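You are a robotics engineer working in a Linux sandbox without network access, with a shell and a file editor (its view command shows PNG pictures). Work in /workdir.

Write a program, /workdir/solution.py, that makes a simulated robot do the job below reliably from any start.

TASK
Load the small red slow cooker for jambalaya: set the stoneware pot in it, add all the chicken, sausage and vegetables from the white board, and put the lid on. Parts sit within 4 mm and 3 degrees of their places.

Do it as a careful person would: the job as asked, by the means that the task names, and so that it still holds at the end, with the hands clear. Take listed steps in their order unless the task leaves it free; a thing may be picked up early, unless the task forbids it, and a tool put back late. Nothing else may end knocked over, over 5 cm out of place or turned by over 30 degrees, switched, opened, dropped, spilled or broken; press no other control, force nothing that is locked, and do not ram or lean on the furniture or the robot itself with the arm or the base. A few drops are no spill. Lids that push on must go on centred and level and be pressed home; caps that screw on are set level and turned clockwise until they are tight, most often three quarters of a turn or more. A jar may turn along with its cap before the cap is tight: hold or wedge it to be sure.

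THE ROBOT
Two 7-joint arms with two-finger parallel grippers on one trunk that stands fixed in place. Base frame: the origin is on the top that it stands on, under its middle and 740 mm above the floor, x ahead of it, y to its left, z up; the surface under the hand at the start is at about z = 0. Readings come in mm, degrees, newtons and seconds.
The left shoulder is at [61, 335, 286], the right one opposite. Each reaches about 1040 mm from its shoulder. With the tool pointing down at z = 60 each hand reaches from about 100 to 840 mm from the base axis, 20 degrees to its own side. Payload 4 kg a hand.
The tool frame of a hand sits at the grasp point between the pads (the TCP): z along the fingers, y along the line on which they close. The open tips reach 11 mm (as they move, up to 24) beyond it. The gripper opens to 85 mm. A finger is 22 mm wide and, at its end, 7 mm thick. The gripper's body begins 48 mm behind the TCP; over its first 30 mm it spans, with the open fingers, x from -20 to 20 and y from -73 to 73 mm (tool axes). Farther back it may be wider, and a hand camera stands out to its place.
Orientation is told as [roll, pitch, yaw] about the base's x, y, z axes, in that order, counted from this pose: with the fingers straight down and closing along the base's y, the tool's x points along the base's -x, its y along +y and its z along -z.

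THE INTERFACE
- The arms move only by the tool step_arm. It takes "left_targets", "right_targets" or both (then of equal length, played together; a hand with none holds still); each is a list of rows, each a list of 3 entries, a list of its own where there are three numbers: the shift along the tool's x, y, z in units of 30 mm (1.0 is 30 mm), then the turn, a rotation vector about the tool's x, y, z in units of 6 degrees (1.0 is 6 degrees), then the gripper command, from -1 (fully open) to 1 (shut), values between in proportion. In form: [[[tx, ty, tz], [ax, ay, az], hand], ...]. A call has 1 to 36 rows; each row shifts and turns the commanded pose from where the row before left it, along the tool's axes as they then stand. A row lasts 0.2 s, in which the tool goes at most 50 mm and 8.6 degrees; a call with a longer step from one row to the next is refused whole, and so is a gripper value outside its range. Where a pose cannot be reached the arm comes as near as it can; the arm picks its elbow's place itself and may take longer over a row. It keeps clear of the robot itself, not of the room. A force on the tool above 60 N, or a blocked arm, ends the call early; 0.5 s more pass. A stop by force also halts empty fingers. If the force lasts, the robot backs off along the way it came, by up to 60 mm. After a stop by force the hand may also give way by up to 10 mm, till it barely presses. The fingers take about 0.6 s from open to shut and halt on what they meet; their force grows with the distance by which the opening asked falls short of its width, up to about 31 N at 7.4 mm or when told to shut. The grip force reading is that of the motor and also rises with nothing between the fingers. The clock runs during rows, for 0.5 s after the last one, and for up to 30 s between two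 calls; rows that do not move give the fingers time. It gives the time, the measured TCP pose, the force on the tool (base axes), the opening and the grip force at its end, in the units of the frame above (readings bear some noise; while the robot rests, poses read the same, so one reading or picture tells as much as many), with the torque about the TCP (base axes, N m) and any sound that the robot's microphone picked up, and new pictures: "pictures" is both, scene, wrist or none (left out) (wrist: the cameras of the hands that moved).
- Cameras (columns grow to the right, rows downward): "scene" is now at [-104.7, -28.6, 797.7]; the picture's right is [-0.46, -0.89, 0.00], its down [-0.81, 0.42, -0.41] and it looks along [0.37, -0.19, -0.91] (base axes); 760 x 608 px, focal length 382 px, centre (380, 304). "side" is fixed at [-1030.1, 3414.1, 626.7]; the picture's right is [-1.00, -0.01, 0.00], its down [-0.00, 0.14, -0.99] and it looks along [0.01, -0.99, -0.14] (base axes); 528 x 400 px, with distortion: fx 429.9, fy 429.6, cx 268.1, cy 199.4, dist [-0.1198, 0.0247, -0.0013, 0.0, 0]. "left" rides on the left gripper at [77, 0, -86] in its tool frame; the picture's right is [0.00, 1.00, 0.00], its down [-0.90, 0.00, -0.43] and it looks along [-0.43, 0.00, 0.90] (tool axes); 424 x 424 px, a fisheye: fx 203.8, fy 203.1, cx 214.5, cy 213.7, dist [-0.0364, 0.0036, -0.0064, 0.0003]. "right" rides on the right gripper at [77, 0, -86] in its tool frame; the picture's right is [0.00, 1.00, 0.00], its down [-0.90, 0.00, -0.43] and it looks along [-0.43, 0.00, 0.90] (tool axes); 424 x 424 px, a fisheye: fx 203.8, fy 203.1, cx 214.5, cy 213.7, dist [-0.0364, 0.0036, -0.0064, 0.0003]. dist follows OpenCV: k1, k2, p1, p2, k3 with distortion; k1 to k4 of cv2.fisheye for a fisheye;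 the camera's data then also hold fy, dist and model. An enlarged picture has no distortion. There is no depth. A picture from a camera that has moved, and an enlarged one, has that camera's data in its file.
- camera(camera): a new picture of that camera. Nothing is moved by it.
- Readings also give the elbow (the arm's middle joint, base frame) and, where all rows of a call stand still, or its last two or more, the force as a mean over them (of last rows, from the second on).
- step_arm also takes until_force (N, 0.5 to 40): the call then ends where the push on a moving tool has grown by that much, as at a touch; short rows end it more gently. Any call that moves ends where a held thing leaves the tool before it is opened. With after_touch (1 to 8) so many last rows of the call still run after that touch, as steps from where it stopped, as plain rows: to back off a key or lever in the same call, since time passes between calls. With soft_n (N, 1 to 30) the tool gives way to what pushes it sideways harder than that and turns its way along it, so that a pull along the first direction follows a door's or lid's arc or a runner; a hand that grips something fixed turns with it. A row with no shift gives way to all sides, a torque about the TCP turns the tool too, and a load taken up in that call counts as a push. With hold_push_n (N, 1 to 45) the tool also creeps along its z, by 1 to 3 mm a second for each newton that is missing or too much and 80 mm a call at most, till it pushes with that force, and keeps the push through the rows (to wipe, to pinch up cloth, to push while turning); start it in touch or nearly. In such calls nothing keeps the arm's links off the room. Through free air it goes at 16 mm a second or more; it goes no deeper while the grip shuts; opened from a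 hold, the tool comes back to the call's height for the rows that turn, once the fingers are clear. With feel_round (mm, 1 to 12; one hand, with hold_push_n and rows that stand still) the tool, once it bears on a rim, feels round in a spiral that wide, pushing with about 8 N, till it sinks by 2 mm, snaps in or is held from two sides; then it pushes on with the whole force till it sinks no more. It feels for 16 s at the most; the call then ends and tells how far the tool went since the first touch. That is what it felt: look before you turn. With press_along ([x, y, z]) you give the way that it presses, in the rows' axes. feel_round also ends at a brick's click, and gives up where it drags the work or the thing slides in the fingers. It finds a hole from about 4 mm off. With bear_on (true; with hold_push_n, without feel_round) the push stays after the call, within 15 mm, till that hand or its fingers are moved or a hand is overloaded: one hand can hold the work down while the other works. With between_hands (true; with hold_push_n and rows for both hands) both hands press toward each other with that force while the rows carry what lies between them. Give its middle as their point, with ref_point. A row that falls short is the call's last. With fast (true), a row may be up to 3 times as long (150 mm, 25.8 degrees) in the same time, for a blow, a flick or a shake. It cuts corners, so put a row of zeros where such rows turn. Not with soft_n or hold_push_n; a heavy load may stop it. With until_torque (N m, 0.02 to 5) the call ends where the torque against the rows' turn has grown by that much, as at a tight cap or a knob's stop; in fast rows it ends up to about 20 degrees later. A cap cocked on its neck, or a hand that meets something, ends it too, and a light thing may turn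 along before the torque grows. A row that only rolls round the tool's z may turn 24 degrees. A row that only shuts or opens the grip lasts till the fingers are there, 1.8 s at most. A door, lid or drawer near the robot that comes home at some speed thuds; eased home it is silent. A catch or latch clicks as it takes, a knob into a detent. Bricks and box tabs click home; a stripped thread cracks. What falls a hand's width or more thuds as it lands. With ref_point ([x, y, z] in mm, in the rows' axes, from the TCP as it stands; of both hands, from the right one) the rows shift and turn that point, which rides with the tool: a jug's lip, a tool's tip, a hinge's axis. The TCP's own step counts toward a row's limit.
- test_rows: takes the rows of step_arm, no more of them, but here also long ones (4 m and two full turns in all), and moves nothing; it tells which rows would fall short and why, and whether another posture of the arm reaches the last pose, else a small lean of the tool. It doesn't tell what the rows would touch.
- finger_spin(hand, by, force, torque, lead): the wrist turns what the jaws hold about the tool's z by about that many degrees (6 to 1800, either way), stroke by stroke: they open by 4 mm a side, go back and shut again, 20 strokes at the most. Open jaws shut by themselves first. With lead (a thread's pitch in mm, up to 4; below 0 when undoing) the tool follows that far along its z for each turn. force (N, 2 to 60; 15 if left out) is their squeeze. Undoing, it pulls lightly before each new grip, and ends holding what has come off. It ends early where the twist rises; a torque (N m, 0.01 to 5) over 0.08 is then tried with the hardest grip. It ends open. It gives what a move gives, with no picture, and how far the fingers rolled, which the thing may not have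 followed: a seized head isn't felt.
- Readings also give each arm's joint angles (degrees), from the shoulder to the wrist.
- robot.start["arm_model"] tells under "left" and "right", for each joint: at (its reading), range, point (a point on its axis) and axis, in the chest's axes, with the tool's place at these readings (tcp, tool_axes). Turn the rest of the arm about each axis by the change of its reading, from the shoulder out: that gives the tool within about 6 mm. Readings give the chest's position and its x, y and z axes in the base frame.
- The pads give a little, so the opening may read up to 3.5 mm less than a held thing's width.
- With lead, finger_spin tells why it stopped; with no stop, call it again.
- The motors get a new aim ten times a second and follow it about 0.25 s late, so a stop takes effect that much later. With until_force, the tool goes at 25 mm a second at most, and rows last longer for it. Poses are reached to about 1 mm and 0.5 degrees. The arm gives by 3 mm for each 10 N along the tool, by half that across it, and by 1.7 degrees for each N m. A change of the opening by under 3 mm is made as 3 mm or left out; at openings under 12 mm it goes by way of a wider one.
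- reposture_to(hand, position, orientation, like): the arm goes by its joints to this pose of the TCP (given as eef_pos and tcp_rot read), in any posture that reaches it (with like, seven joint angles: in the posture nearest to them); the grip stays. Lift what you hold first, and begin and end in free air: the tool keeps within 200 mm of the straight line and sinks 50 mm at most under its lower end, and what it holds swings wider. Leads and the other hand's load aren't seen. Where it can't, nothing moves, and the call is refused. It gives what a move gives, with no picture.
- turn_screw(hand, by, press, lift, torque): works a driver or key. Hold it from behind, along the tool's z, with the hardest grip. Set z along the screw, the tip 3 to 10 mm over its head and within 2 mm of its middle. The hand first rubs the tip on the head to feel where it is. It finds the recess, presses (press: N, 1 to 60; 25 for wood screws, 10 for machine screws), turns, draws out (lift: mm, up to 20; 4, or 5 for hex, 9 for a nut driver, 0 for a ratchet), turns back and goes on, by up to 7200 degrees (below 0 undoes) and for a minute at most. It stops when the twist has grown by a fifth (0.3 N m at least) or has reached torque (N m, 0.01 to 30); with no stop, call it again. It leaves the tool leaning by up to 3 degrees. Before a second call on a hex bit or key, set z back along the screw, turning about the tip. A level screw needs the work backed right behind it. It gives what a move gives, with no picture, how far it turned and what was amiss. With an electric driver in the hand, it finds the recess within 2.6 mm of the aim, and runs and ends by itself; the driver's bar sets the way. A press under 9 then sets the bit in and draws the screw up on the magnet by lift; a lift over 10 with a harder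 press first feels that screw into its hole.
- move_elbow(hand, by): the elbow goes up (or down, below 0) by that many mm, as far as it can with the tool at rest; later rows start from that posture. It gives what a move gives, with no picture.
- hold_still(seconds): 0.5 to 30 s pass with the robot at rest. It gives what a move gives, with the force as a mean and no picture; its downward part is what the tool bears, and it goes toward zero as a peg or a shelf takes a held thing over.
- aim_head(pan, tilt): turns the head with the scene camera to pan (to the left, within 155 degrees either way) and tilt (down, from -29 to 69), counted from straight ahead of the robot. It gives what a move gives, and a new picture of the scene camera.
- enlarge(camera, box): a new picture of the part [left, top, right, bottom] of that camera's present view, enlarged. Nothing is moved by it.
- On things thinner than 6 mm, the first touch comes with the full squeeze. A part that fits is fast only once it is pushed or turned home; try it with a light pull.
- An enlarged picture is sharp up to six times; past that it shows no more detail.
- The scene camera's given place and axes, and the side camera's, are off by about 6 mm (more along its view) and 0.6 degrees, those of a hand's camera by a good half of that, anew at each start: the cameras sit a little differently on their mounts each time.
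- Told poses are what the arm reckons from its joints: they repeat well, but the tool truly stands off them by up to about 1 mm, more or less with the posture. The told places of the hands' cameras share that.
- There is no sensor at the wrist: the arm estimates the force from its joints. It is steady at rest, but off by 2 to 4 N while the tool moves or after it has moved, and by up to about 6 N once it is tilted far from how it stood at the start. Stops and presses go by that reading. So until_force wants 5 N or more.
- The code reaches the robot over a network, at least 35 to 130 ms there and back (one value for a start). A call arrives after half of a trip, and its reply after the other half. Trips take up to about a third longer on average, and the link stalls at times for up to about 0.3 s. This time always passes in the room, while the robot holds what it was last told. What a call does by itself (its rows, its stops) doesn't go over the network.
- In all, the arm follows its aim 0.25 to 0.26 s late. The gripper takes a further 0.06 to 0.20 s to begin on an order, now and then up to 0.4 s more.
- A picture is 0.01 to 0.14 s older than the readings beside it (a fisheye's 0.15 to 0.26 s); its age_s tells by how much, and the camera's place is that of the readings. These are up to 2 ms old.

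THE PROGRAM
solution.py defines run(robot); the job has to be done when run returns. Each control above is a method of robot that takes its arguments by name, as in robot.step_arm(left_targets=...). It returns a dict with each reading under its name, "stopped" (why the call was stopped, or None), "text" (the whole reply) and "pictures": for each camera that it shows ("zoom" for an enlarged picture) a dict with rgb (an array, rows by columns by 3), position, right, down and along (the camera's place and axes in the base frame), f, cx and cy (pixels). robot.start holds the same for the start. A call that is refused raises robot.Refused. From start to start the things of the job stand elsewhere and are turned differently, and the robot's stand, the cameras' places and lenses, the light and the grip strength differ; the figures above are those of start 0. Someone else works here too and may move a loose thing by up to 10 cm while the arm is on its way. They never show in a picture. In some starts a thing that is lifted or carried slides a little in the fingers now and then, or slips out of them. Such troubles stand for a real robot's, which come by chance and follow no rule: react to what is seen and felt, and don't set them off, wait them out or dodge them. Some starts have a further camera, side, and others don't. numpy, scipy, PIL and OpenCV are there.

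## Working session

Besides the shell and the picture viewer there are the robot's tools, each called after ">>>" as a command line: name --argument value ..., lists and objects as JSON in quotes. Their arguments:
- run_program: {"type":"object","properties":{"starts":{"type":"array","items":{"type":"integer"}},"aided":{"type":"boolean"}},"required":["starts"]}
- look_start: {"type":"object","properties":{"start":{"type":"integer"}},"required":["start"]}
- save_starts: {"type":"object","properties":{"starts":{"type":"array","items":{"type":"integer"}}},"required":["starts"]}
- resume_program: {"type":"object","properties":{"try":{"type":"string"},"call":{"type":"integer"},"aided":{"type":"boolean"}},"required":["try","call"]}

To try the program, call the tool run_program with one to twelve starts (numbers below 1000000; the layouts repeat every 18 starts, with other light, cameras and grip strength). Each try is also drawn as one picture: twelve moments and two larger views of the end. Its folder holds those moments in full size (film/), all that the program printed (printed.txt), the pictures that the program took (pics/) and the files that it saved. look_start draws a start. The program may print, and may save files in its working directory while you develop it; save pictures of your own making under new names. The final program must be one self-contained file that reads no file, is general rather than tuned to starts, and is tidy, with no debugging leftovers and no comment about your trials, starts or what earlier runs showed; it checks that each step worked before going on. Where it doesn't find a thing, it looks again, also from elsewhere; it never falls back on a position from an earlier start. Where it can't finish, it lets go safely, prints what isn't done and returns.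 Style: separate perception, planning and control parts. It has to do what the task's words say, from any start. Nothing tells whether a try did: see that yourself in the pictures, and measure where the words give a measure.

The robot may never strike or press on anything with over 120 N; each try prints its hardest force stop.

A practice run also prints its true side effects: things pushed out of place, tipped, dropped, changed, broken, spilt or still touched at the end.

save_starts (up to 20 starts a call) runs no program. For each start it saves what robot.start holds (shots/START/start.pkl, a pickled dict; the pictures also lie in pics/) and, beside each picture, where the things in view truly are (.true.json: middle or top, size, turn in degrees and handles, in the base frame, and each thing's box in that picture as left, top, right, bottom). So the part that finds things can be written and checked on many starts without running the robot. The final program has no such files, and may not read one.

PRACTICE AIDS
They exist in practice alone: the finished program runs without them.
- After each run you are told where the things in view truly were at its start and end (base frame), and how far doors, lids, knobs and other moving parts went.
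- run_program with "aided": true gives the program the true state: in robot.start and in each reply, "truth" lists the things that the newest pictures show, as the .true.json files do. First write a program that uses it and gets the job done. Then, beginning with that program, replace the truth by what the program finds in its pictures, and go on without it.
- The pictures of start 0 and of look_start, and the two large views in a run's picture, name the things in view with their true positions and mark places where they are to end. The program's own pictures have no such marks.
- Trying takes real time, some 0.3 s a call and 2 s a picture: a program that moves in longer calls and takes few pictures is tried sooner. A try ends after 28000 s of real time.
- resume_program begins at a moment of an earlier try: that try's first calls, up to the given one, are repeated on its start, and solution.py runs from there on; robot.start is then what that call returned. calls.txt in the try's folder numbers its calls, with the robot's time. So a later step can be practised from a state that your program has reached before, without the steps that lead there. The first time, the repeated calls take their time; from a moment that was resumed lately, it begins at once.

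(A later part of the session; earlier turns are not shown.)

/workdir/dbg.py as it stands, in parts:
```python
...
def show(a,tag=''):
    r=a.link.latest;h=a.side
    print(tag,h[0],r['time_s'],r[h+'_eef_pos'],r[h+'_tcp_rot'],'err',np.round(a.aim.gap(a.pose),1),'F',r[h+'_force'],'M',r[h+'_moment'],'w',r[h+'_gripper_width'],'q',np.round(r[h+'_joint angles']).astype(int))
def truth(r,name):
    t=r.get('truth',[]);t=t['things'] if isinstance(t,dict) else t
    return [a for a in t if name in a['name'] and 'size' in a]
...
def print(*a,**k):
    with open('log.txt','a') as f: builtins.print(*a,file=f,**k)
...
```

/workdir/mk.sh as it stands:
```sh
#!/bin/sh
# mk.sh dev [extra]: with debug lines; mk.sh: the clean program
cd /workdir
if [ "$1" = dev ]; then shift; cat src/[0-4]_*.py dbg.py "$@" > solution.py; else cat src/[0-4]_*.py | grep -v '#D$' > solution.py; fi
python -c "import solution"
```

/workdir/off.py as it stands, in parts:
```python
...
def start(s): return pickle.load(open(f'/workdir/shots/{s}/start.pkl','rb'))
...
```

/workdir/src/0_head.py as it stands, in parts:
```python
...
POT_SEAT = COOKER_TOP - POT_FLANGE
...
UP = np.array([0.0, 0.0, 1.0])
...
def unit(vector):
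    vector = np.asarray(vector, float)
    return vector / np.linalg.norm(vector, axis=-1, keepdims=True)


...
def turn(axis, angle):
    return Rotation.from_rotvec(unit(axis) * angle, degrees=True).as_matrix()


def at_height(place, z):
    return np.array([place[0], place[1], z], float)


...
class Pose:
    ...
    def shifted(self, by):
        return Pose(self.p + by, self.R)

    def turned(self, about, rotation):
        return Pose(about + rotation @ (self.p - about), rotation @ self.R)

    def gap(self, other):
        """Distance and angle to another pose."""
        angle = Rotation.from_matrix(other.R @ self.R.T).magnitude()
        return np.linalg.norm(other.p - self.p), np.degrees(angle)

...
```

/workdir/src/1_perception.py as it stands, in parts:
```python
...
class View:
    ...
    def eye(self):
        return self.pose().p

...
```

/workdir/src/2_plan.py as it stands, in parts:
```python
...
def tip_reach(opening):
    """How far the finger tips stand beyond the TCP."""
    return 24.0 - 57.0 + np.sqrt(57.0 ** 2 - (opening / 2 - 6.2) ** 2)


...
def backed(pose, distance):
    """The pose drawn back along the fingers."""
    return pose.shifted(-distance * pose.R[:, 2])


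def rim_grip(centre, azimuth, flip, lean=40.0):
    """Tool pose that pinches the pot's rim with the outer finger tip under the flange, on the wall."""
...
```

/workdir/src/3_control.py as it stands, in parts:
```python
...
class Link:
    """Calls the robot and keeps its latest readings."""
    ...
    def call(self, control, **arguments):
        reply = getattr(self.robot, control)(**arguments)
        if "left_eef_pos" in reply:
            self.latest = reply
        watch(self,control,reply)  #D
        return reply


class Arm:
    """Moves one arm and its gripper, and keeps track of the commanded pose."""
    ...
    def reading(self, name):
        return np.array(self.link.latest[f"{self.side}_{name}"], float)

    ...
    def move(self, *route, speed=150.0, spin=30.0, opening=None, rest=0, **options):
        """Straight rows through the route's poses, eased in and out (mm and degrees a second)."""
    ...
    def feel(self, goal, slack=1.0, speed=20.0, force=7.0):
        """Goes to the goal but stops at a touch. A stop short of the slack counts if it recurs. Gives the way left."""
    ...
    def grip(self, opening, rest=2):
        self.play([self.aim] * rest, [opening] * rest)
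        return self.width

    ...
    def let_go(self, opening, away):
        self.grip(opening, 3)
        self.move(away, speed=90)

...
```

```bash
cd /workdir && cat runs/016_start7/log.txt | cut -c1-200
```

```text
start r 102.4 [359.1, -488.0, 85.6] [-39.2, 0.2, -86.0] err [0.7 0.8] F [-2.7, 1.2, 2.0] M [-0.14, -0.89, 0.16] w 18.7 q [-11  48   9  92   8  77 109]
29.7
      pot  ([264.0, -491.0, 48.0], 104.0, 'tilt', 0, [0.0, 97.0])
lift None 29.3 r 103.3 [359.6, -487.7, 87.8] [-38.6, 0.0, -86.0] err [2.1 1.4] F [-1.1, -0.7, -8.0] M [0.05, -1.25, -0.04] w 18.7 q [-11  48   9  93   8  76 109]
      pot  ([265.0, -491.0, 49.0], 103.0, 'tilt', 1, [-1.0, 99.0])
lift None 29.7 r 104.2 [359.3, -488.0, 93.3] [-38.7, 0.0, -86.0] err [1.6 1.3] F [-0.6, 1.3, -10.1] M [-0.13, -0.8, 0.09] w 18.7 q [-11  47   9  92   8  77 109]
      pot  ([265.0, -491.0, 51.0], 103.0, 'tilt', 2, [-2.0, 104.0])
lift None 30.1 r 105.1 [359.2, -488.3, 103.1] [-38.9, 0.0, -86.1] err [1.9 1.1] F [-1.8, -1.3, -7.3] M [-0.04, -1.15, -0.08] w 18.0 q [-11  46   9  92   8  78 109]
      pot  ([265.0, -491.0, 55.0], 103.0, 'tilt', 5, [-4.0, 113.0])
lift None 30.0 r 106.5 [359.2, -487.6, 126.4] [-39.3, 0.1, -86.1] err [1.5 0.7] F [-2.1, 0.9, -6.1] M [-0.1, -0.69, -0.08] w 16.1 q [-11  44   9  91   8  82 109]
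      pot  ([269.0, -490.0, 63.0], 103.0, 'tilt', 12, [-9.0, 135.0])
lift None 29.6 r 108.0 [359.5, -487.9, 156.3] [-39.9, 0.0, -86.1] err [1.4 0.1] F [-4.1, -0.8, -7.5] M [-0.16, -0.35, -0.11] w 13.2 q [-11  42   9  89   9  86 110]
      pot  ([278.0, -490.0, 74.0], 102.0, 'tilt', 23, [-18.0, 167.0])
lift None 29.8 r 109.8 [360.3, -487.7, 195.4] [-39.7, 0.0, -86.1] err [1.2 0.3] F [-3.2, 0.4, -7.3] M [-0.25, -0.56, 0.15] w 12.5 q [-11  38   9  87  10  92 111]
      pot  ([305.0, -488.0, 88.0], 101.0, 'tilt', 42, [-32.0, 208.0])
lift None 29.8 r 111.4 [360.0, -488.1, 231.5] [-39.7, 0.1, -86.0] err [1.  0.4] F [-2.4, 0.6, -8.1] M [-0.15, -0.88, 0.23] w 11.5 q [-11  36   8  85  10  97 112]
      pot  ([317.0, -487.0, 117.0], 100.0, 'tilt', 49, [-10.0, 243.0])
hold r 115.1 [359.9, -488.2, 231.1] [-39.8, 0.1, -86.0] err [0.8 0.3] F [-1.9, 1.0, -8.8] M [-0.22, -0.85, 0.3] w 11.5 q [-11  36   8  84  10  97 112]
      pot  ([318.0, -488.0, 117.0], 100.0, 'tilt', 49, [-10.0, 244.0])
hold r 118.9 [359.9, -488.2, 231.1] [-39.8, 0.1, -86.0] err [0.8 0.3] F [-1.9, 0.9, -8.8] M [-0.23, -0.85, 0.3] w 11.5 q [-11  36   8  84  10  97 112]
      pot  ([318.0, -488.0, 117.0], 100.0, 'tilt', 49, [-10.0, 244.0])
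```

```bash
cd /workdir && cat > lp.py <<'E'
import numpy as np
from scipy.optimize import linprog
def gmin(contacts,across,W=9.8,com=(0,45)):
    # contacts: (point, normal on pot, mu, finger sign: +1 inner, -1 outer)
    cols=[];cost=[]
    for p,n,mu,s in contacts:
        n=np.array(n,float);n/=np.linalg.norm(n);t=np.array([-n[1],n[0]])
        for k in(-1,1):
            f=n+k*mu*t;d=np.array(p)-com
            cols.append([f[0],f[1],d[0]*f[1]-d[1]*f[0]]);cost.append(s*f@across/2)
    r=linprog(cost,A_eq=np.array(cols).T,b_eq=[0,W,0],bounds=(0,None))
    return r.fun if r.success else np.inf
def rim(lean,mu,mut=None,pot_tilt=0):
    s,c=np.sin(np.radians(lean)),np.cos(np.radians(lean))
    along,across=np.array([-s,-c]),np.array([c,-s])
    fl=np.array([107.4,82.6]);inner=min([np.array([84.5,88]),np.array([99,96])],key=lambda v:v@across)
    depth=16.9/(s-.095*c);tip=fl+depth*along
    a=np.radians(pot_tilt)
    return gmin([(fl,-across,mu,-1),(tip,(-1,.095),mu if mut is None else mut,-1),(inner,across,mu,1)],across),depth
def lug(mu,r0=92,wall=True):
    ac=np.array([0,-1.])
    return gmin([((r0,82),(0,1),mu,-1),((126.5,96),(0,-1),mu,1)]+[((90,76),(-1,.095),mu,-1)]*wall,ac)
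for mu in(.3,.4,.5,.6,.7,.8,1,1.2):
    print(mu,' '.join(f'{l}:{rim(l,mu)[0]:.1f}/{rim(l,mu,.3)[0]:.1f}' for l in(20,25,30,33,36,40,50,60)),'lug',round(lug(mu),1),round(lug(mu,93,False),1),round(lug(mu,96,False),1))
print([round(rim(l,1)[1]) for l in(20,25,30,33,36,40,50,60)])
E
python lp.py
```

```text
0.3 20:21.7/21.7 25:26.4/26.4 30:33.2/33.2 33:38.5/38.5 36:45.2/45.2 40:57.5/57.5 50:134.6/134.6 60:inf/inf lug 25.8 29.1 32.0
0.4 20:16.4/17.9 25:19.9/21.9 30:24.5/27.2 33:28.0/31.2 36:32.2/36.0 40:39.3/44.2 50:71.9/84.3 60:214.7/327.0 lug 24.4 28.2 31.0
0.5 20:13.3/15.6 25:16.9/19.2 30:21.5/23.6 33:24.4/26.8 36:27.6/30.6 40:32.4/36.8 50:49.9/63.3 60:101.7/154.2 lug 23.0 27.4 30.0
0.6 20:12.3/14.1 25:16.3/17.3 30:20.5/21.2 33:23.3/23.9 36:26.2/27.0 40:30.5/32.0 50:44.9/51.7 60:70.8/104.0 lug 21.6 26.7 29.1
0.7 20:12.0/12.9 25:15.8/15.9 30:19.7/19.7 33:22.2/22.2 36:24.9/24.9 40:28.8/28.8 50:41.5/44.3 60:63.5/79.9 lug 20.1 25.9 28.2
0.8 20:11.7/12.1 25:15.3/15.3 30:19.0/19.0 33:21.3/21.3 36:23.7/23.7 40:27.3/27.3 50:38.7/39.2 60:57.7/65.8 lug 18.3 25.3 27.5
1 20:11.1/11.1 25:14.4/14.4 30:17.6/17.6 33:19.7/19.7 36:21.7/21.7 40:24.8/24.8 50:34.1/34.1 60:48.9/49.7 lug 11.6 24.1 26.0
1.2 20:10.7/10.7 25:13.6/13.6 30:16.5/16.5 33:18.3/18.3 36:20.1/20.1 40:22.7/22.7 50:30.6/30.6 60:42.6/42.6 lug 4.9 23.0 24.8
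[67, 50, 40, 36, 33, 30, 24, 21]
```

```bash
cd /workdir && cat > exp.py <<'E'
def potline(link,tag=''):
    r=link.call('camera',camera='right');T=truth(r,'stoneware')
    if not T: r=link.call('camera',camera='scene');T=truth(r,'stoneware')
    t=T[0] if T else None
    print('      pot',tag,t and (t['centre'],t['yaw'],'tilt',t['tilt'],t['foot_top_z']));return t
def mk(robot):
    link=Link(robot)
    robot.start.setdefault('chest axes',np.eye(3).tolist())
    return link,Arm(link,'right')
def run(robot):
    link,R=mk(robot);R.opening=50
    for lean,extra in ((30,0),(25,0),(21,0),(33,0)):
        t=potline(link);c=at_height(t['centre'],0)
        g=min((rim_grip(c,3.8,f,lean) for f in(-1,1)),key=lambda g:g.gap(R.pose)[1]);g=backed(g,-extra)
        print('=== lean',lean,g.p)
        R.move(backed(g,80),speed=80,opening=50)
        R.feel(g,speed=25);R.grip(0,4);show(R,f'grip {R.reading("grasp_force")}');potline(link)
        t=R.move(g.shifted(30*UP),speed=60,rest=2);show(R,f'lift {t} {R.reading("grasp_force")}');potline(link)
        w=R.width
        for short in (5,2):
            R.grip(w-short,6);show(R,f'short {short} {R.reading("grasp_force")}');t=potline(link)
            if t['tilt']>6: break
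        R.move(g,speed=30);R.let_go(50,backed(g,80))
E
./mk.sh dev exp.py
```

```text
(no output)
```

>>> resume_program --try "015_start7" --call 59 --aided true

```text
start 7: the program ran to its end; ended at 173 s after 55 calls; force stops 0; side effects: none; picture: runs/017_start7/film.png
truly, at the start (base frame, mm): small red slow cooker middle [356.0, -190.0, 59.0], turned -90.0 degrees; black stoneware pot middle [264.0, -494.0, 48.0], turned 106.0 degrees; chicken piece middle [248.0, 259.0, 17.0], turned -91.0 degrees; chicken piece middle [379.0, 82.0, 20.0], turned 100.0 degrees; tomato chunk middle [504.0, 150.0, 10.0], turned -42.0 degrees; tomato chunk middle [130.0, -141.0, 10.0], turned -179.0 degrees; celery piece middle [387.0, 243.0, 13.0], turned -156.0 degrees; celery piece middle [296.0, 201.0, 17.0], turned -107.0 degrees; bell pepper piece middle [154.0, 35.0, 9.0], turned -114.0 degrees; onion wedge middle [245.0, 130.0, 18.0], turned 126.0 degrees; sausage piece middle [118.0, 207.0, 12.0], turned 13.0 degrees; sausage piece middle [83.0, 28.0, 12.0], turned -48.0 degrees; sausage piece middle [185.0, 36.0, 14.0], turned -93.0 degrees; small glass lid middle [539.0, -57.0, 26.0], turned -92.0 degrees; cooked shrimp middle [436.0, 314.0, 16.0], turned -6.0 degrees; cooked shrimp middle [346.0, 315.0, 16.0], turned -11.0 degrees
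truly, at the end (base frame, mm): small red slow cooker middle [356.0, -190.0, 59.0], turned -90.0 degrees; black stoneware pot middle [252.0, -492.0, 48.0], turned 103.0 degrees; chicken piece middle [248.0, 259.0, 17.0], turned -91.0 degrees; chicken piece middle [379.0, 82.0, 20.0], turned 100.0 degrees; tomato chunk middle [504.0, 150.0, 10.0], turned -42.0 degrees; tomato chunk middle [130.0, -141.0, 10.0], turned -179.0 degrees; celery piece middle [387.0, 243.0, 13.0], turned -156.0 degrees; celery piece middle [296.0, 201.0, 17.0], turned -107.0 degrees; bell pepper piece middle [154.0, 35.0, 9.0], turned -114.0 degrees; onion wedge middle [245.0, 130.0, 18.0], turned 126.0 degrees; sausage piece middle [118.0, 207.0, 12.0], turned 13.0 degrees; sausage piece middle [83.0, 28.0, 12.0], turned -48.0 degrees; sausage piece middle [185.0, 36.0, 14.0], turned -93.0 degrees; small glass lid middle [539.0, -57.0, 26.0], turned -92.0 degrees; jambalaya leaflet middle [616.0, -400.0, 133.0], turned -96.0 degrees; small cooker dial middle [227.0, -190.0, 49.0], turned to 0.0 degrees (shut 0.0, open 180.0)
truly, parts that move: small cooker dial turns from 0 (shut) to 180 (open) degrees: 0 at the start, 0 to 0 on the way, 0 at the end
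```

```bash
cd /workdir && cat runs/017_start7/log.txt | cut -c1-160
```

```text
      pot  ([264.0, -494.0, 48.0], 106.0, 'tilt', 0, [0.0, 96.0])
=== lean 30 [ 353.1 -488.1   73.8]
  feel 0.0 None [0.  0.4 1.9]
grip 29.2 r 104.1 [353.6, -488.2, 74.2] [-28.8, -0.3, -86.3] err [0.7 1.2] F [-0.6, -2.3, 2.3] M [-0.07, -1.17, -0.03] w 19.2 q [-13  42   8 102   7  63 109]
      pot  ([264.0, -490.0, 49.0], 103.0, 'tilt', 1, [-1.0, 100.0])
lift None 29.9 r 106.1 [353.5, -487.5, 103.2] [-29.8, -0.3, -86.4] err [0.9 0.4] F [-2.5, -0.4, -8.2] M [-0.09, -1.35, 0.0] w 19.2 q [-13  39   8 101   8  68 11
      pot  ([263.0, -489.0, 80.0], 103.0, 'tilt', 2, [28.0, 132.0])
short 5 22.2 r 108.0 [353.5, -487.7, 103.7] [-29.9, -0.2, -86.4] err [0.6 0.3] F [-2.2, -0.1, -8.9] M [-0.12, -1.28, -0.1] w 22.3 q [-13  39   8 100   8  68 110
      pot  ([265.0, -489.0, 68.0], 103.0, 'tilt', 5, [10.0, 126.0])
short 2 4.8 r 110.0 [352.8, -488.1, 105.0] [-30.1, -0.1, -86.6] err [1.3 0.4] F [-2.6, 0.9, -3.5] M [-0.32, -0.44, 0.04] w 18.7 q [-13  39   8 100   8  69 110]
      pot  ([263.0, -489.0, 57.0], 102.0, 'tilt', 7, [-5.0, 119.0])
    ! 12 step_arm stopped in row 6 (right hand): the held thing left the tool; the commanded pose is now the measured one
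      pot  ([261.0, -490.0, 48.0], 103.0, 'tilt', 0, [0.0, 96.0])
=== lean 25 [ 346.6 -484.3   63.5]
  feel 0.0 None [-0.5  1.1  3.4]
grip 25.7 r 123.0 [348.8, -484.0, 62.6] [-23.3, -0.1, -86.1] err [2.4 1.7] F [0.7, 0.7, 1.7] M [0.07, -1.51, 0.03] w 17.5 q [-16  39   6 108   7  54 110]
      pot  ([261.0, -491.0, 49.0], 103.0, 'tilt', 0, [0.0, 98.0])
lift None 26.0 r 125.2 [348.0, -484.4, 92.2] [-24.8, 0.1, -86.2] err [1.9 0.2] F [-2.1, 0.0, -8.7] M [0.09, -1.34, -0.05] w 18.0 q [-15  37   6 106   8  60 110]
      pot  ([260.0, -491.0, 80.0], 103.0, 'tilt', 2, [28.0, 133.0])
short 5 16.3 r 127.1 [348.0, -484.4, 92.6] [-24.8, -0.2, -86.2] err [1.7 0.3] F [-2.2, 0.1, -8.5] M [0.06, -1.32, -0.07] w 19.2 q [-15  37   6 106   8  60 109]
      pot  ([261.0, -491.0, 77.0], 103.0, 'tilt', 0, [28.0, 126.0])
short 2 13.9 r 129.0 [348.2, -484.5, 93.0] [-25.0, 0.0, -86.2] err [1.7 0. ] F [-0.6, 0.1, -8.4] M [0.06, -1.1, -0.15] w 21.1 q [-15  37   6 106   8  61 110]
      pot  ([261.0, -491.0, 74.0], 103.0, 'tilt', 2, [21.0, 127.0])
      pot  ([261.0, -491.0, 48.0], 103.0, 'tilt', 0, [0.0, 96.0])
=== lean 21 [ 343.4 -485.5   50.4]
  feel 3.2 stopped in row 17 (right hand): the force on the tool changed by as mu [-3.2  0.4  3.5]
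  feel 0.0 None [0.7 0.5 6.8]
grip 24.7 r 143.3 [345.3, -485.2, 52.9] [-20.5, 0.0, -86.2] err [3.1 0.5] F [-0.1, -0.2, 10.3] M [-0.47, -1.03, 0.05] w 19.9 q [-18  39   4 111   8  49 109]
      pot  ([261.0, -491.0, 48.0], 103.0, 'tilt', 0, [0.0, 96.0])
lift None 24.6 r 145.6 [344.1, -485.6, 80.1] [-21.0, 0.2, -86.2] err [0.8 0.2] F [-2.1, -0.3, -9.1] M [-0.13, -1.37, -0.08] w 19.9 q [-18  36   4 110   8  54 11
      pot  ([259.0, -491.0, 76.0], 103.0, 'tilt', 0, [27.0, 125.0])
short 5 15.1 r 147.6 [343.3, -485.9, 80.4] [-20.8, 0.4, -86.2] err [0.4 0.4] F [-1.5, 0.8, -7.5] M [-0.2, -1.42, -0.01] w 22.1 q [-19  35   4 110   8  54 110]
      pot  ([258.0, -492.0, 65.0], 103.0, 'tilt', 4, [9.0, 121.0])
    ! 39 step_arm stopped in row 4 (right hand): the held thing left the tool; the commanded pose is now the measured one
short 2 1.6 r 149.4 [344.5, -485.0, 78.6] [-21.1, 0.1, -86.3] err [0. 0.] F [0.5, 0.9, -0.5] M [-0.07, -0.49, 0.05] w 18.5 q [-18  36   4 110   8  54 109]
      pot  ([258.0, -492.0, 52.0], 103.0, 'tilt', 3, [-3.0, 107.0])
      pot  ([255.0, -492.0, 48.0], 103.0, 'tilt', 0, [0.0, 96.0])
=== lean 33 [ 346.1 -486.    78.1]
  feel 0.0 None [-0.7 -0.8  1.1]
grip 29.6 r 163.4 [345.8, -486.1, 79.3] [-32.5, 0.0, -86.2] err [1.2 0.5] F [-0.9, -0.3, 1.7] M [0.12, -0.72, 0.33] w 19.2 q [-15  43   4 100  10  67 106]
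      pot  ([255.0, -492.0, 48.0], 103.0, 'tilt', 0, [0.0, 96.0])
lift None 29.7 r 165.4 [346.5, -486.1, 108.9] [-32.7, -0.2, -86.3] err [0.9 0.4] F [-1.2, 0.4, -10.1] M [-0.24, -1.09, 0.14] w 19.2 q [-15  40   4  99  10  71 1
      pot  ([255.0, -492.0, 77.0], 103.0, 'tilt', 0, [29.0, 126.0])
short 5 11.1 r 167.3 [346.8, -486.1, 110.3] [-34.2, -0.1, -86.3] err [2.3 1.2] F [-0.3, 0.4, -3.3] M [-0.1, -0.6, 0.15] w 18.0 q [-15  41   4  98  10  73 107]
      pot  ([256.0, -492.0, 58.0], 103.0, 'tilt', 8, [-8.0, 124.0])
    ! 54 step_arm right hand out of reach, approached as far as the arm can: row 1 (row 1: the arm can't take that pose from this posture; short by 0.0 mm and 4
```

```bash
cd /workdir && cat > exp0.py <<'E'
def potline(link,tag=''):
    r=link.call('camera',camera='right');T=truth(r,'stoneware')
    if not T: r=link.call('camera',camera='scene');T=truth(r,'stoneware')
    t=T[0] if T else None;C=truth(r,'slow cooker')
    print('      pot',tag,t and (t['centre'],t['yaw'],'tilt',t['tilt'],[h[2] for h in t['handles']]),C and C[0]['centre']);return t
def mk(robot):
    link=Link(robot)
    robot.start.setdefault('chest axes',np.eye(3).tolist())
    return link,Arm(link,'right')
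def sh(a,tag=''):
    r=a.link.latest;h=a.side
    print(tag,r['time_s'],r[h+'_eef_pos'],r[h+'_tcp_rot'],'F',r[h+'_force'],'w',r[h+'_gripper_width'],r[h+'_grasp_force'])
E
cat > exp.py <<'E'
def run(robot):
    link,R=mk(robot);R.opening=50;lean=25
    c=np.array([263.8,-494.1,0]);k=np.array([348.6,-190.1,0])
    f=min((-1,1),key=lambda f:rim_grip(c,3.8,f,lean).gap(R.pose)[1]);g=rim_grip(c,3.8,f,lean)
    R.move(backed(g,90),speed=80,opening=50)
    R.feel(g,speed=25);R.grip(0,4);sh(R,'grip');potline(link)
    al=[rim_grip(at_height(c+s*(k-c),146),3.8-16*s,f,lean) for s in np.linspace(0,1,5)]
    R.move(al[0],speed=60);sh(R,'up');R.move(*al[1:],speed=80,spin=18);sh(R,'over');potline(link)
    low=rim_grip(at_height(k,POT_SEAT+44),3.8-16,f,lean);print(low.p)
    R.feel(low.shifted(-14*UP),slack=26,force=8);sh(R,'low');potline(link)
    print('call',link.n)
    out=-unit(low.R[:,2]*[1,1,0])
    p=Pose(R.aim.p+3*UP,low.R)
    for i in range(4):
        p=p.turned(backed(p,-tip_reach(20)).p,turn(np.cross(out,UP),3))
        R.move(p,speed=10,spin=4,rest=2);sh(R,'tilt');potline(link)
    for o in (24,30,36):
        p=p.shifted(-3*p.R[:,1]*np.sign(p.R[:,1]@out))
        R.move(p,speed=10,opening=o,rest=2);sh(R,'open');potline(link)
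    p=p.shifted(5*UP);R.move(p,speed=10,rest=1);sh(R,'up');potline(link)
    for i in range(8):
        p=p.shifted(4*out);R.move(p,speed=8,rest=1);sh(R,'out');potline(link)
    R.move(backed(p,70),speed=60);potline(link)
E
./mk.sh dev exp0.py exp.py
```

```text
(no output)
```

>>> resume_program --try "015_start7" --call 59 --aided true

```text
start 7: the program ran to its end; ended at 153 s after 43 calls; force stops 0; side effects: none; picture: runs/018_start7/film.png
truly, at the start (base frame, mm): small red slow cooker middle [356.0, -190.0, 59.0], turned -90.0 degrees; black stoneware pot middle [264.0, -494.0, 48.0], turned 106.0 degrees; chicken piece middle [248.0, 259.0, 17.0], turned -91.0 degrees; chicken piece middle [379.0, 82.0, 20.0], turned 100.0 degrees; tomato chunk middle [504.0, 150.0, 10.0], turned -42.0 degrees; tomato chunk middle [130.0, -141.0, 10.0], turned -179.0 degrees; celery piece middle [387.0, 243.0, 13.0], turned -156.0 degrees; celery piece middle [296.0, 201.0, 17.0], turned -107.0 degrees; bell pepper piece middle [154.0, 35.0, 9.0], turned -114.0 degrees; onion wedge middle [245.0, 130.0, 18.0], turned 126.0 degrees; sausage piece middle [118.0, 207.0, 12.0], turned 13.0 degrees; sausage piece middle [83.0, 28.0, 12.0], turned -48.0 degrees; sausage piece middle [185.0, 36.0, 14.0], turned -93.0 degrees; small glass lid middle [539.0, -57.0, 26.0], turned -92.0 degrees; cooked shrimp middle [436.0, 314.0, 16.0], turned -6.0 degrees; cooked shrimp middle [346.0, 315.0, 16.0], turned -11.0 degrees
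truly, at the end (base frame, mm): small red slow cooker middle [356.0, -190.0, 59.0], turned -90.0 degrees; black stoneware pot middle [345.0, -187.0, 84.0], turned 87.0 degrees; chicken piece middle [379.0, 82.0, 20.0], turned 100.0 degrees; tomato chunk middle [504.0, 150.0, 10.0], turned -42.0 degrees; tomato chunk middle [130.0, -141.0, 10.0], turned -179.0 degrees; celery piece middle [387.0, 243.0, 13.0], turned -156.0 degrees; celery piece middle [296.0, 201.0, 17.0], turned -107.0 degrees; bell pepper piece middle [154.0, 35.0, 9.0], turned -114.0 degrees; onion wedge middle [245.0, 130.0, 18.0], turned 126.0 degrees; sausage piece middle [118.0, 207.0, 12.0], turned 13.0 degrees; sausage piece middle [83.0, 28.0, 12.0], turned -48.0 degrees; sausage piece middle [185.0, 36.0, 14.0], turned -93.0 degrees; small glass lid middle [539.0, -57.0, 26.0], turned -92.0 degrees; jambalaya leaflet middle [616.0, -400.0, 133.0], turned -96.0 degrees; cooked shrimp middle [258.0, 481.0, 16.0], turned -21.0 degrees; cooked shrimp middle [256.0, 399.0, 16.0], turned 19.0 degrees
```

```bash
cd /workdir && cat runs/018_start7/log.txt | cut -c1-160
```

```text
  feel 0.0 None [-0.3 -0.5  3.1]
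grip 104.6 [350.5, -487.8, 63.0] [-23.3, 0.0, -86.5] F [1.4, 0.6, 1.2] w 18.5 25.6
      pot  ([263.0, -490.0, 48.0], 103.0, 'tilt', 0, [91.0, 91.0]) [356.0, -190.0, 59.0]
up 108.2 [351.1, -487.5, 209.3] [-24.5, -0.2, -86.1] F [-3.7, -0.9, -10.4] w 18.5 25.0
over 114.3 [434.6, -208.1, 209.8] [-25.1, -0.3, -102.5] F [-1.3, -0.6, -9.6] w 18.5 25.3
      pot  ([348.0, -186.0, 198.0], 87.0, 'tilt', 2, [240.0, 241.0]) [356.0, -190.0, 59.0]
[ 432.4 -208.2  143.5]
  feel 12.1 stopped in row 20 (right hand): the force on the tool changed by as mu [-2.6 -0.4 -6.1]
low 119.0 [433.4, -208.4, 141.5] [-25.2, -0.3, -102.4] F [-2.6, -0.4, -6.1] w 18.5 25.8
      pot  ([347.0, -186.0, 130.0], 87.0, 'tilt', 2, [172.0, 173.0]) [356.0, -190.0, 59.0]
call 9
tilt 121.4 [433.4, -207.5, 144.4] [-22.1, 0.2, -102.4] F [-0.7, -0.5, -7.9] w 18.5 25.5
      pot  ([348.0, -185.0, 128.0], 87.0, 'tilt', 1, [171.0, 171.0]) [356.0, -190.0, 59.0]
tilt 123.5 [432.4, -207.6, 145.1] [-19.0, 0.3, -102.2] F [-1.4, -1.0, -7.4] w 18.5 25.6
      pot  ([348.0, -186.0, 124.0], 87.0, 'tilt', 4, [167.0, 166.0]) [356.0, -190.0, 59.0]
tilt 126.4 [431.0, -207.2, 144.7] [-15.8, 0.3, -102.2] F [-1.3, -0.6, -8.8] w 18.5 25.6
      pot  ([348.0, -185.0, 119.0], 87.0, 'tilt', 7, [163.0, 159.0]) [356.0, -190.0, 59.0]
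tilt 128.5 [429.0, -206.9, 144.9] [-13.1, 0.2, -102.2] F [0.0, 0.2, -9.0] w 18.5 25.6
      pot  ([347.0, -185.0, 115.0], 87.0, 'tilt', 10, [160.0, 154.0]) [356.0, -190.0, 59.0]
open 130.5 [429.3, -206.5, 145.9] [-12.5, 0.1, -102.3] F [5.2, -0.3, -3.3] w 25.2 2.3
      pot  ([350.0, -187.0, 102.0], 87.0, 'tilt', 10, [147.0, 140.0]) [356.0, -190.0, 59.0]
open 132.9 [426.1, -206.0, 145.7] [-12.7, 0.1, -102.3] F [5.1, -0.1, -1.8] w 31.7 2.7
      pot  ([350.0, -187.0, 102.0], 87.0, 'tilt', 10, [147.0, 140.0]) [356.0, -190.0, 59.0]
open 135.3 [423.0, -205.4, 146.6] [-12.9, 0.0, -102.4] F [6.3, -1.5, -3.2] w 37.2 3.1
      pot  ([350.0, -187.0, 102.0], 87.0, 'tilt', 11, [147.0, 141.0]) [356.0, -190.0, 59.0]
up 137.0 [422.4, -205.7, 150.8] [-13.0, 0.0, -102.3] F [4.1, -1.3, -3.0] w 36.7 2.8
      pot  ([350.0, -188.0, 104.0], 87.0, 'tilt', 12, [150.0, 142.0]) [356.0, -190.0, 59.0]
out 138.8 [422.7, -205.6, 150.0] [-13.2, 0.0, -102.3] F [-0.7, 0.2, -4.6] w 36.0 0.2
      pot  ([350.0, -188.0, 104.0], 87.0, 'tilt', 11, [149.0, 142.0]) [356.0, -190.0, 59.0]
out 140.5 [427.2, -206.3, 149.9] [-13.2, 0.0, -102.3] F [-4.0, -0.3, -3.3] w 36.0 0.1
      pot  ([353.0, -188.0, 104.0], 87.0, 'tilt', 11, [149.0, 142.0]) [356.0, -190.0, 59.0]
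out 142.3 [434.6, -208.3, 152.1] [-12.6, 0.1, -102.4] F [0.6, 0.1, -2.8] w 36.5 2.0
      pot  ([346.0, -188.0, 89.0], 87.0, 'tilt', 4, [132.0, 130.0]) [356.0, -190.0, 59.0]
out 144.0 [436.2, -208.4, 152.4] [-12.7, 0.1, -102.4] F [-0.9, -1.5, 1.7] w 36.5 0.9
      pot  ([345.0, -187.0, 84.0], 87.0, 'tilt', 0, [127.0, 127.0]) [356.0, -190.0, 59.0]
out 145.8 [438.8, -208.4, 151.3] [-13.0, 0.0, -102.3] F [-3.4, 0.1, 1.4] w 36.0 0.1
      pot  ([345.0, -187.0, 84.0], 87.0, 'tilt', 0, [127.0, 127.0]) [356.0, -190.0, 59.0]
out 147.6 [442.4, -210.3, 151.8] [-13.0, 0.0, -102.3] F [-2.6, 0.9, 1.9] w 36.0 0.0
      pot  ([345.0, -187.0, 84.0], 87.0, 'tilt', 0, [127.0, 127.0]) [356.0, -190.0, 59.0]
out 149.3 [446.0, -211.1, 151.3] [-13.0, 0.0, -102.3] F [-3.0, 1.6, 1.4] w 36.0 0.0
      pot  ([345.0, -187.0, 84.0], 87.0, 'tilt', 0, [127.0, 127.0]) [356.0, -190.0, 59.0]
out 151.0 [449.8, -211.9, 151.4] [-13.0, 0.0, -102.3] F [-1.9, 0.8, 1.8] w 36.0 0.1
      pot  ([345.0, -187.0, 84.0], 87.0, 'tilt', 0, [127.0, 127.0]) [356.0, -190.0, 59.0]
      pot  ([345.0, -187.0, 84.0], 87.0, 'tilt', 0, [127.0, 127.0]) [356.0, -190.0, 59.0]
```

```bash
cd /workdir && grep -n " 119\.\| 114\." runs/018_start7/calls.txt; cat > exp.py <<'E'
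def run(robot):
    link,R=mk(robot);R.opening=0;lean=25
    k=np.array([348.6,-190.1,0])
    low=min((rim_grip(at_height(k,POT_SEAT+44),3.8-16,f,lean) for f in(-1,1)),key=lambda g:g.gap(R.pose)[1])
    R.aim=Pose(R.aim.p,low.R);sh(R,'low')
    out=-unit(low.R[:,2]*[1,1,0]);axis=np.cross(out,UP)
    p=R.aim.shifted(3*UP);tip=backed(p,-tip_reach(20)).p+9*p.R[:,1]*np.sign(p.R[:,1]@out)
    p=p.turned(tip,turn(axis,13.5))
    R.move(p,speed=10,spin=4,rest=2);sh(R,'tilt');potline(link)
    p=p.shifted(-7*p.R[:,1]*np.sign(p.R[:,1]@out)+2*UP)
    R.move(p,speed=10,opening=34,rest=2);sh(R,'open');potline(link)
    tip=tip+2*UP
    for i in range(7):
        p=p.turned(tip,turn(axis,-4));R.move(p,speed=10,spin=5,rest=1);sh(R,'back');potline(link)
    for i in range(7):
        p=p.shifted(4*out);R.move(p,speed=8,rest=1);sh(R,'out');potline(link)
    R.move(backed(p,70),speed=60);potline(link)
E
./mk.sh dev exp0.py exp.py
```

```text
65:65 114.3 s step_arm
66:66 114.4 s camera
67:67 119.0 s step_arm
68:68 119.1 s camera
```

>>> resume_program --try "018_start7" --call 68 --aided true

```text
start 7: the program ran to its end; ended at 154 s after 34 calls; force stops 0; side effects: none; picture: runs/019_start7/film.png
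truly, at the start (base frame, mm): small red slow cooker middle [356.0, -190.0, 59.0], turned -90.0 degrees; black stoneware pot middle [264.0, -494.0, 48.0], turned 106.0 degrees; chicken piece middle [248.0, 259.0, 17.0], turned -91.0 degrees; chicken piece middle [379.0, 82.0, 20.0], turned 100.0 degrees; tomato chunk middle [504.0, 150.0, 10.0], turned -42.0 degrees; tomato chunk middle [130.0, -141.0, 10.0], turned -179.0 degrees; celery piece middle [387.0, 243.0, 13.0], turned -156.0 degrees; celery piece middle [296.0, 201.0, 17.0], turned -107.0 degrees; bell pepper piece middle [154.0, 35.0, 9.0], turned -114.0 degrees; onion wedge middle [245.0, 130.0, 18.0], turned 126.0 degrees; sausage piece middle [118.0, 207.0, 12.0], turned 13.0 degrees; sausage piece middle [83.0, 28.0, 12.0], turned -48.0 degrees; sausage piece middle [185.0, 36.0, 14.0], turned -93.0 degrees; small glass lid middle [539.0, -57.0, 26.0], turned -92.0 degrees; cooked shrimp middle [436.0, 314.0, 16.0], turned -6.0 degrees; cooked shrimp middle [346.0, 315.0, 16.0], turned -11.0 degrees
truly, at the end (base frame, mm): small red slow cooker middle [356.0, -190.0, 59.0], turned -90.0 degrees; black stoneware pot middle [348.0, -187.0, 84.0], turned 87.0 degrees; chicken piece middle [248.0, 259.0, 17.0], turned -91.0 degrees; chicken piece middle [379.0, 82.0, 20.0], turned 100.0 degrees; tomato chunk middle [504.0, 150.0, 10.0], turned -42.0 degrees; tomato chunk middle [130.0, -141.0, 10.0], turned -179.0 degrees; celery piece middle [387.0, 243.0, 13.0], turned -156.0 degrees; celery piece middle [296.0, 201.0, 17.0], turned -107.0 degrees; bell pepper piece middle [154.0, 35.0, 9.0], turned -114.0 degrees; onion wedge middle [245.0, 130.0, 18.0], turned 126.0 degrees; sausage piece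 middle [118.0, 207.0, 12.0], turned 13.0 degrees; sausage piece middle [83.0, 28.0, 12.0], turned -48.0 degrees; sausage piece middle [185.0, 36.0, 14.0], turned -93.0 degrees; small glass lid middle [539.0, -57.0, 26.0], turned -92.0 degrees; jambalaya leaflet middle [616.0, -400.0, 133.0], turned -96.0 degrees; cooked shrimp middle [258.0, 481.0, 16.0], turned -21.0 degrees
```

```bash
cd /workdir && cat runs/019_start7/log.txt | cut -c1-160
```

```text
low 118.3 [434.9, -208.3, 142.4] [-24.9, -0.2, -102.3] F [-1.5, 1.3, -7.9] w 19.9 24.8
tilt 123.0 [429.5, -206.9, 145.4] [-11.7, 0.0, -102.4] F [1.0, -2.5, -6.4] w 19.9 24.4
      pot  ([349.0, -187.0, 107.0], 86.0, 'tilt', 13, [153.0, 143.0]) [356.0, -190.0, 59.0]
open 125.3 [424.3, -205.5, 147.7] [-11.7, 0.0, -102.5] F [5.4, 0.2, -4.2] w 34.3 3.0
      pot  ([350.0, -187.0, 103.0], 86.0, 'tilt', 11, [148.0, 141.0]) [356.0, -190.0, 59.0]
back 127.2 [424.0, -205.7, 147.9] [-15.8, 0.0, -102.4] F [2.2, 0.9, -3.5] w 34.1 1.7
      pot  ([350.0, -187.0, 102.0], 86.0, 'tilt', 11, [148.0, 141.0]) [356.0, -190.0, 59.0]
back 129.2 [424.4, -205.7, 148.6] [-19.7, -0.1, -102.3] F [-1.3, 0.3, -3.8] w 33.6 0.1
      pot  ([350.0, -187.0, 102.0], 86.0, 'tilt', 10, [147.0, 140.0]) [356.0, -190.0, 59.0]
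back 131.1 [429.2, -207.0, 149.2] [-23.4, 0.1, -102.6] F [2.5, 0.4, -4.4] w 34.3 2.2
      pot  ([349.0, -187.0, 97.0], 86.0, 'tilt', 8, [142.0, 137.0]) [356.0, -190.0, 59.0]
back 133.1 [430.9, -207.1, 149.6] [-27.2, 0.1, -102.6] F [2.2, 0.7, -3.0] w 34.3 2.5
      pot  ([348.0, -187.0, 96.0], 86.0, 'tilt', 7, [140.0, 135.0]) [356.0, -190.0, 59.0]
back 135.0 [432.7, -207.6, 150.1] [-31.6, -0.3, -102.3] F [1.4, -1.7, -3.9] w 34.3 2.2
      pot  ([348.0, -187.0, 94.0], 86.0, 'tilt', 6, [138.0, 134.0]) [356.0, -190.0, 59.0]
back 137.2 [433.8, -207.9, 149.2] [-35.3, -0.2, -102.4] F [2.2, -2.5, -2.8] w 34.3 2.7
      pot  ([348.0, -187.0, 93.0], 87.0, 'tilt', 6, [137.0, 134.0]) [356.0, -190.0, 59.0]
back 139.3 [435.5, -208.2, 149.9] [-39.4, 0.0, -102.6] F [1.7, 0.0, -3.3] w 34.3 3.1
      pot  ([348.0, -187.0, 92.0], 87.0, 'tilt', 5, [136.0, 133.0]) [356.0, -190.0, 59.0]
out 141.0 [437.6, -209.3, 149.4] [-39.5, 0.0, -102.6] F [-0.7, -0.3, -4.2] w 34.3 2.2
      pot  ([347.0, -187.0, 91.0], 86.0, 'tilt', 5, [135.0, 132.0]) [356.0, -190.0, 59.0]
out 142.8 [441.7, -209.7, 149.8] [-39.5, 0.0, -102.6] F [-3.0, 1.3, -0.1] w 33.6 0.4
      pot  ([347.0, -187.0, 89.0], 86.0, 'tilt', 4, [132.0, 131.0]) [356.0, -190.0, 59.0]
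out 144.5 [445.7, -210.6, 149.9] [-39.5, 0.0, -102.6] F [-3.5, -0.7, -1.1] w 33.6 0.5
      pot  ([347.0, -187.0, 88.0], 86.0, 'tilt', 3, [131.0, 129.0]) [356.0, -190.0, 59.0]
out 146.3 [449.0, -211.1, 149.7] [-39.5, 0.0, -102.6] F [-2.8, 0.0, 0.0] w 33.6 0.0
      pot  ([348.0, -187.0, 86.0], 87.0, 'tilt', 2, [129.0, 128.0]) [356.0, -190.0, 59.0]
out 148.1 [453.0, -212.5, 149.7] [-39.4, 0.0, -102.5] F [-2.0, 1.3, 0.7] w 33.6 0.0
      pot  ([348.0, -187.0, 84.0], 87.0, 'tilt', 0, [127.0, 127.0]) [356.0, -190.0, 59.0]
out 149.8 [456.9, -213.5, 149.7] [-39.4, 0.1, -102.5] F [-2.7, 1.1, 1.0] w 33.6 0.0
      pot  ([348.0, -187.0, 84.0], 87.0, 'tilt', 0, [127.0, 127.0]) [356.0, -190.0, 59.0]
out 151.5 [460.2, -214.3, 150.0] [-39.4, 0.1, -102.5] F [-2.0, 1.0, 0.8] w 33.6 0.1
      pot  ([348.0, -187.0, 84.0], 87.0, 'tilt', 0, [127.0, 127.0]) [356.0, -190.0, 59.0]
      pot  ([348.0, -187.0, 84.0], 87.0, 'tilt', 0, [127.0, 127.0]) [356.0, -190.0, 59.0]
```

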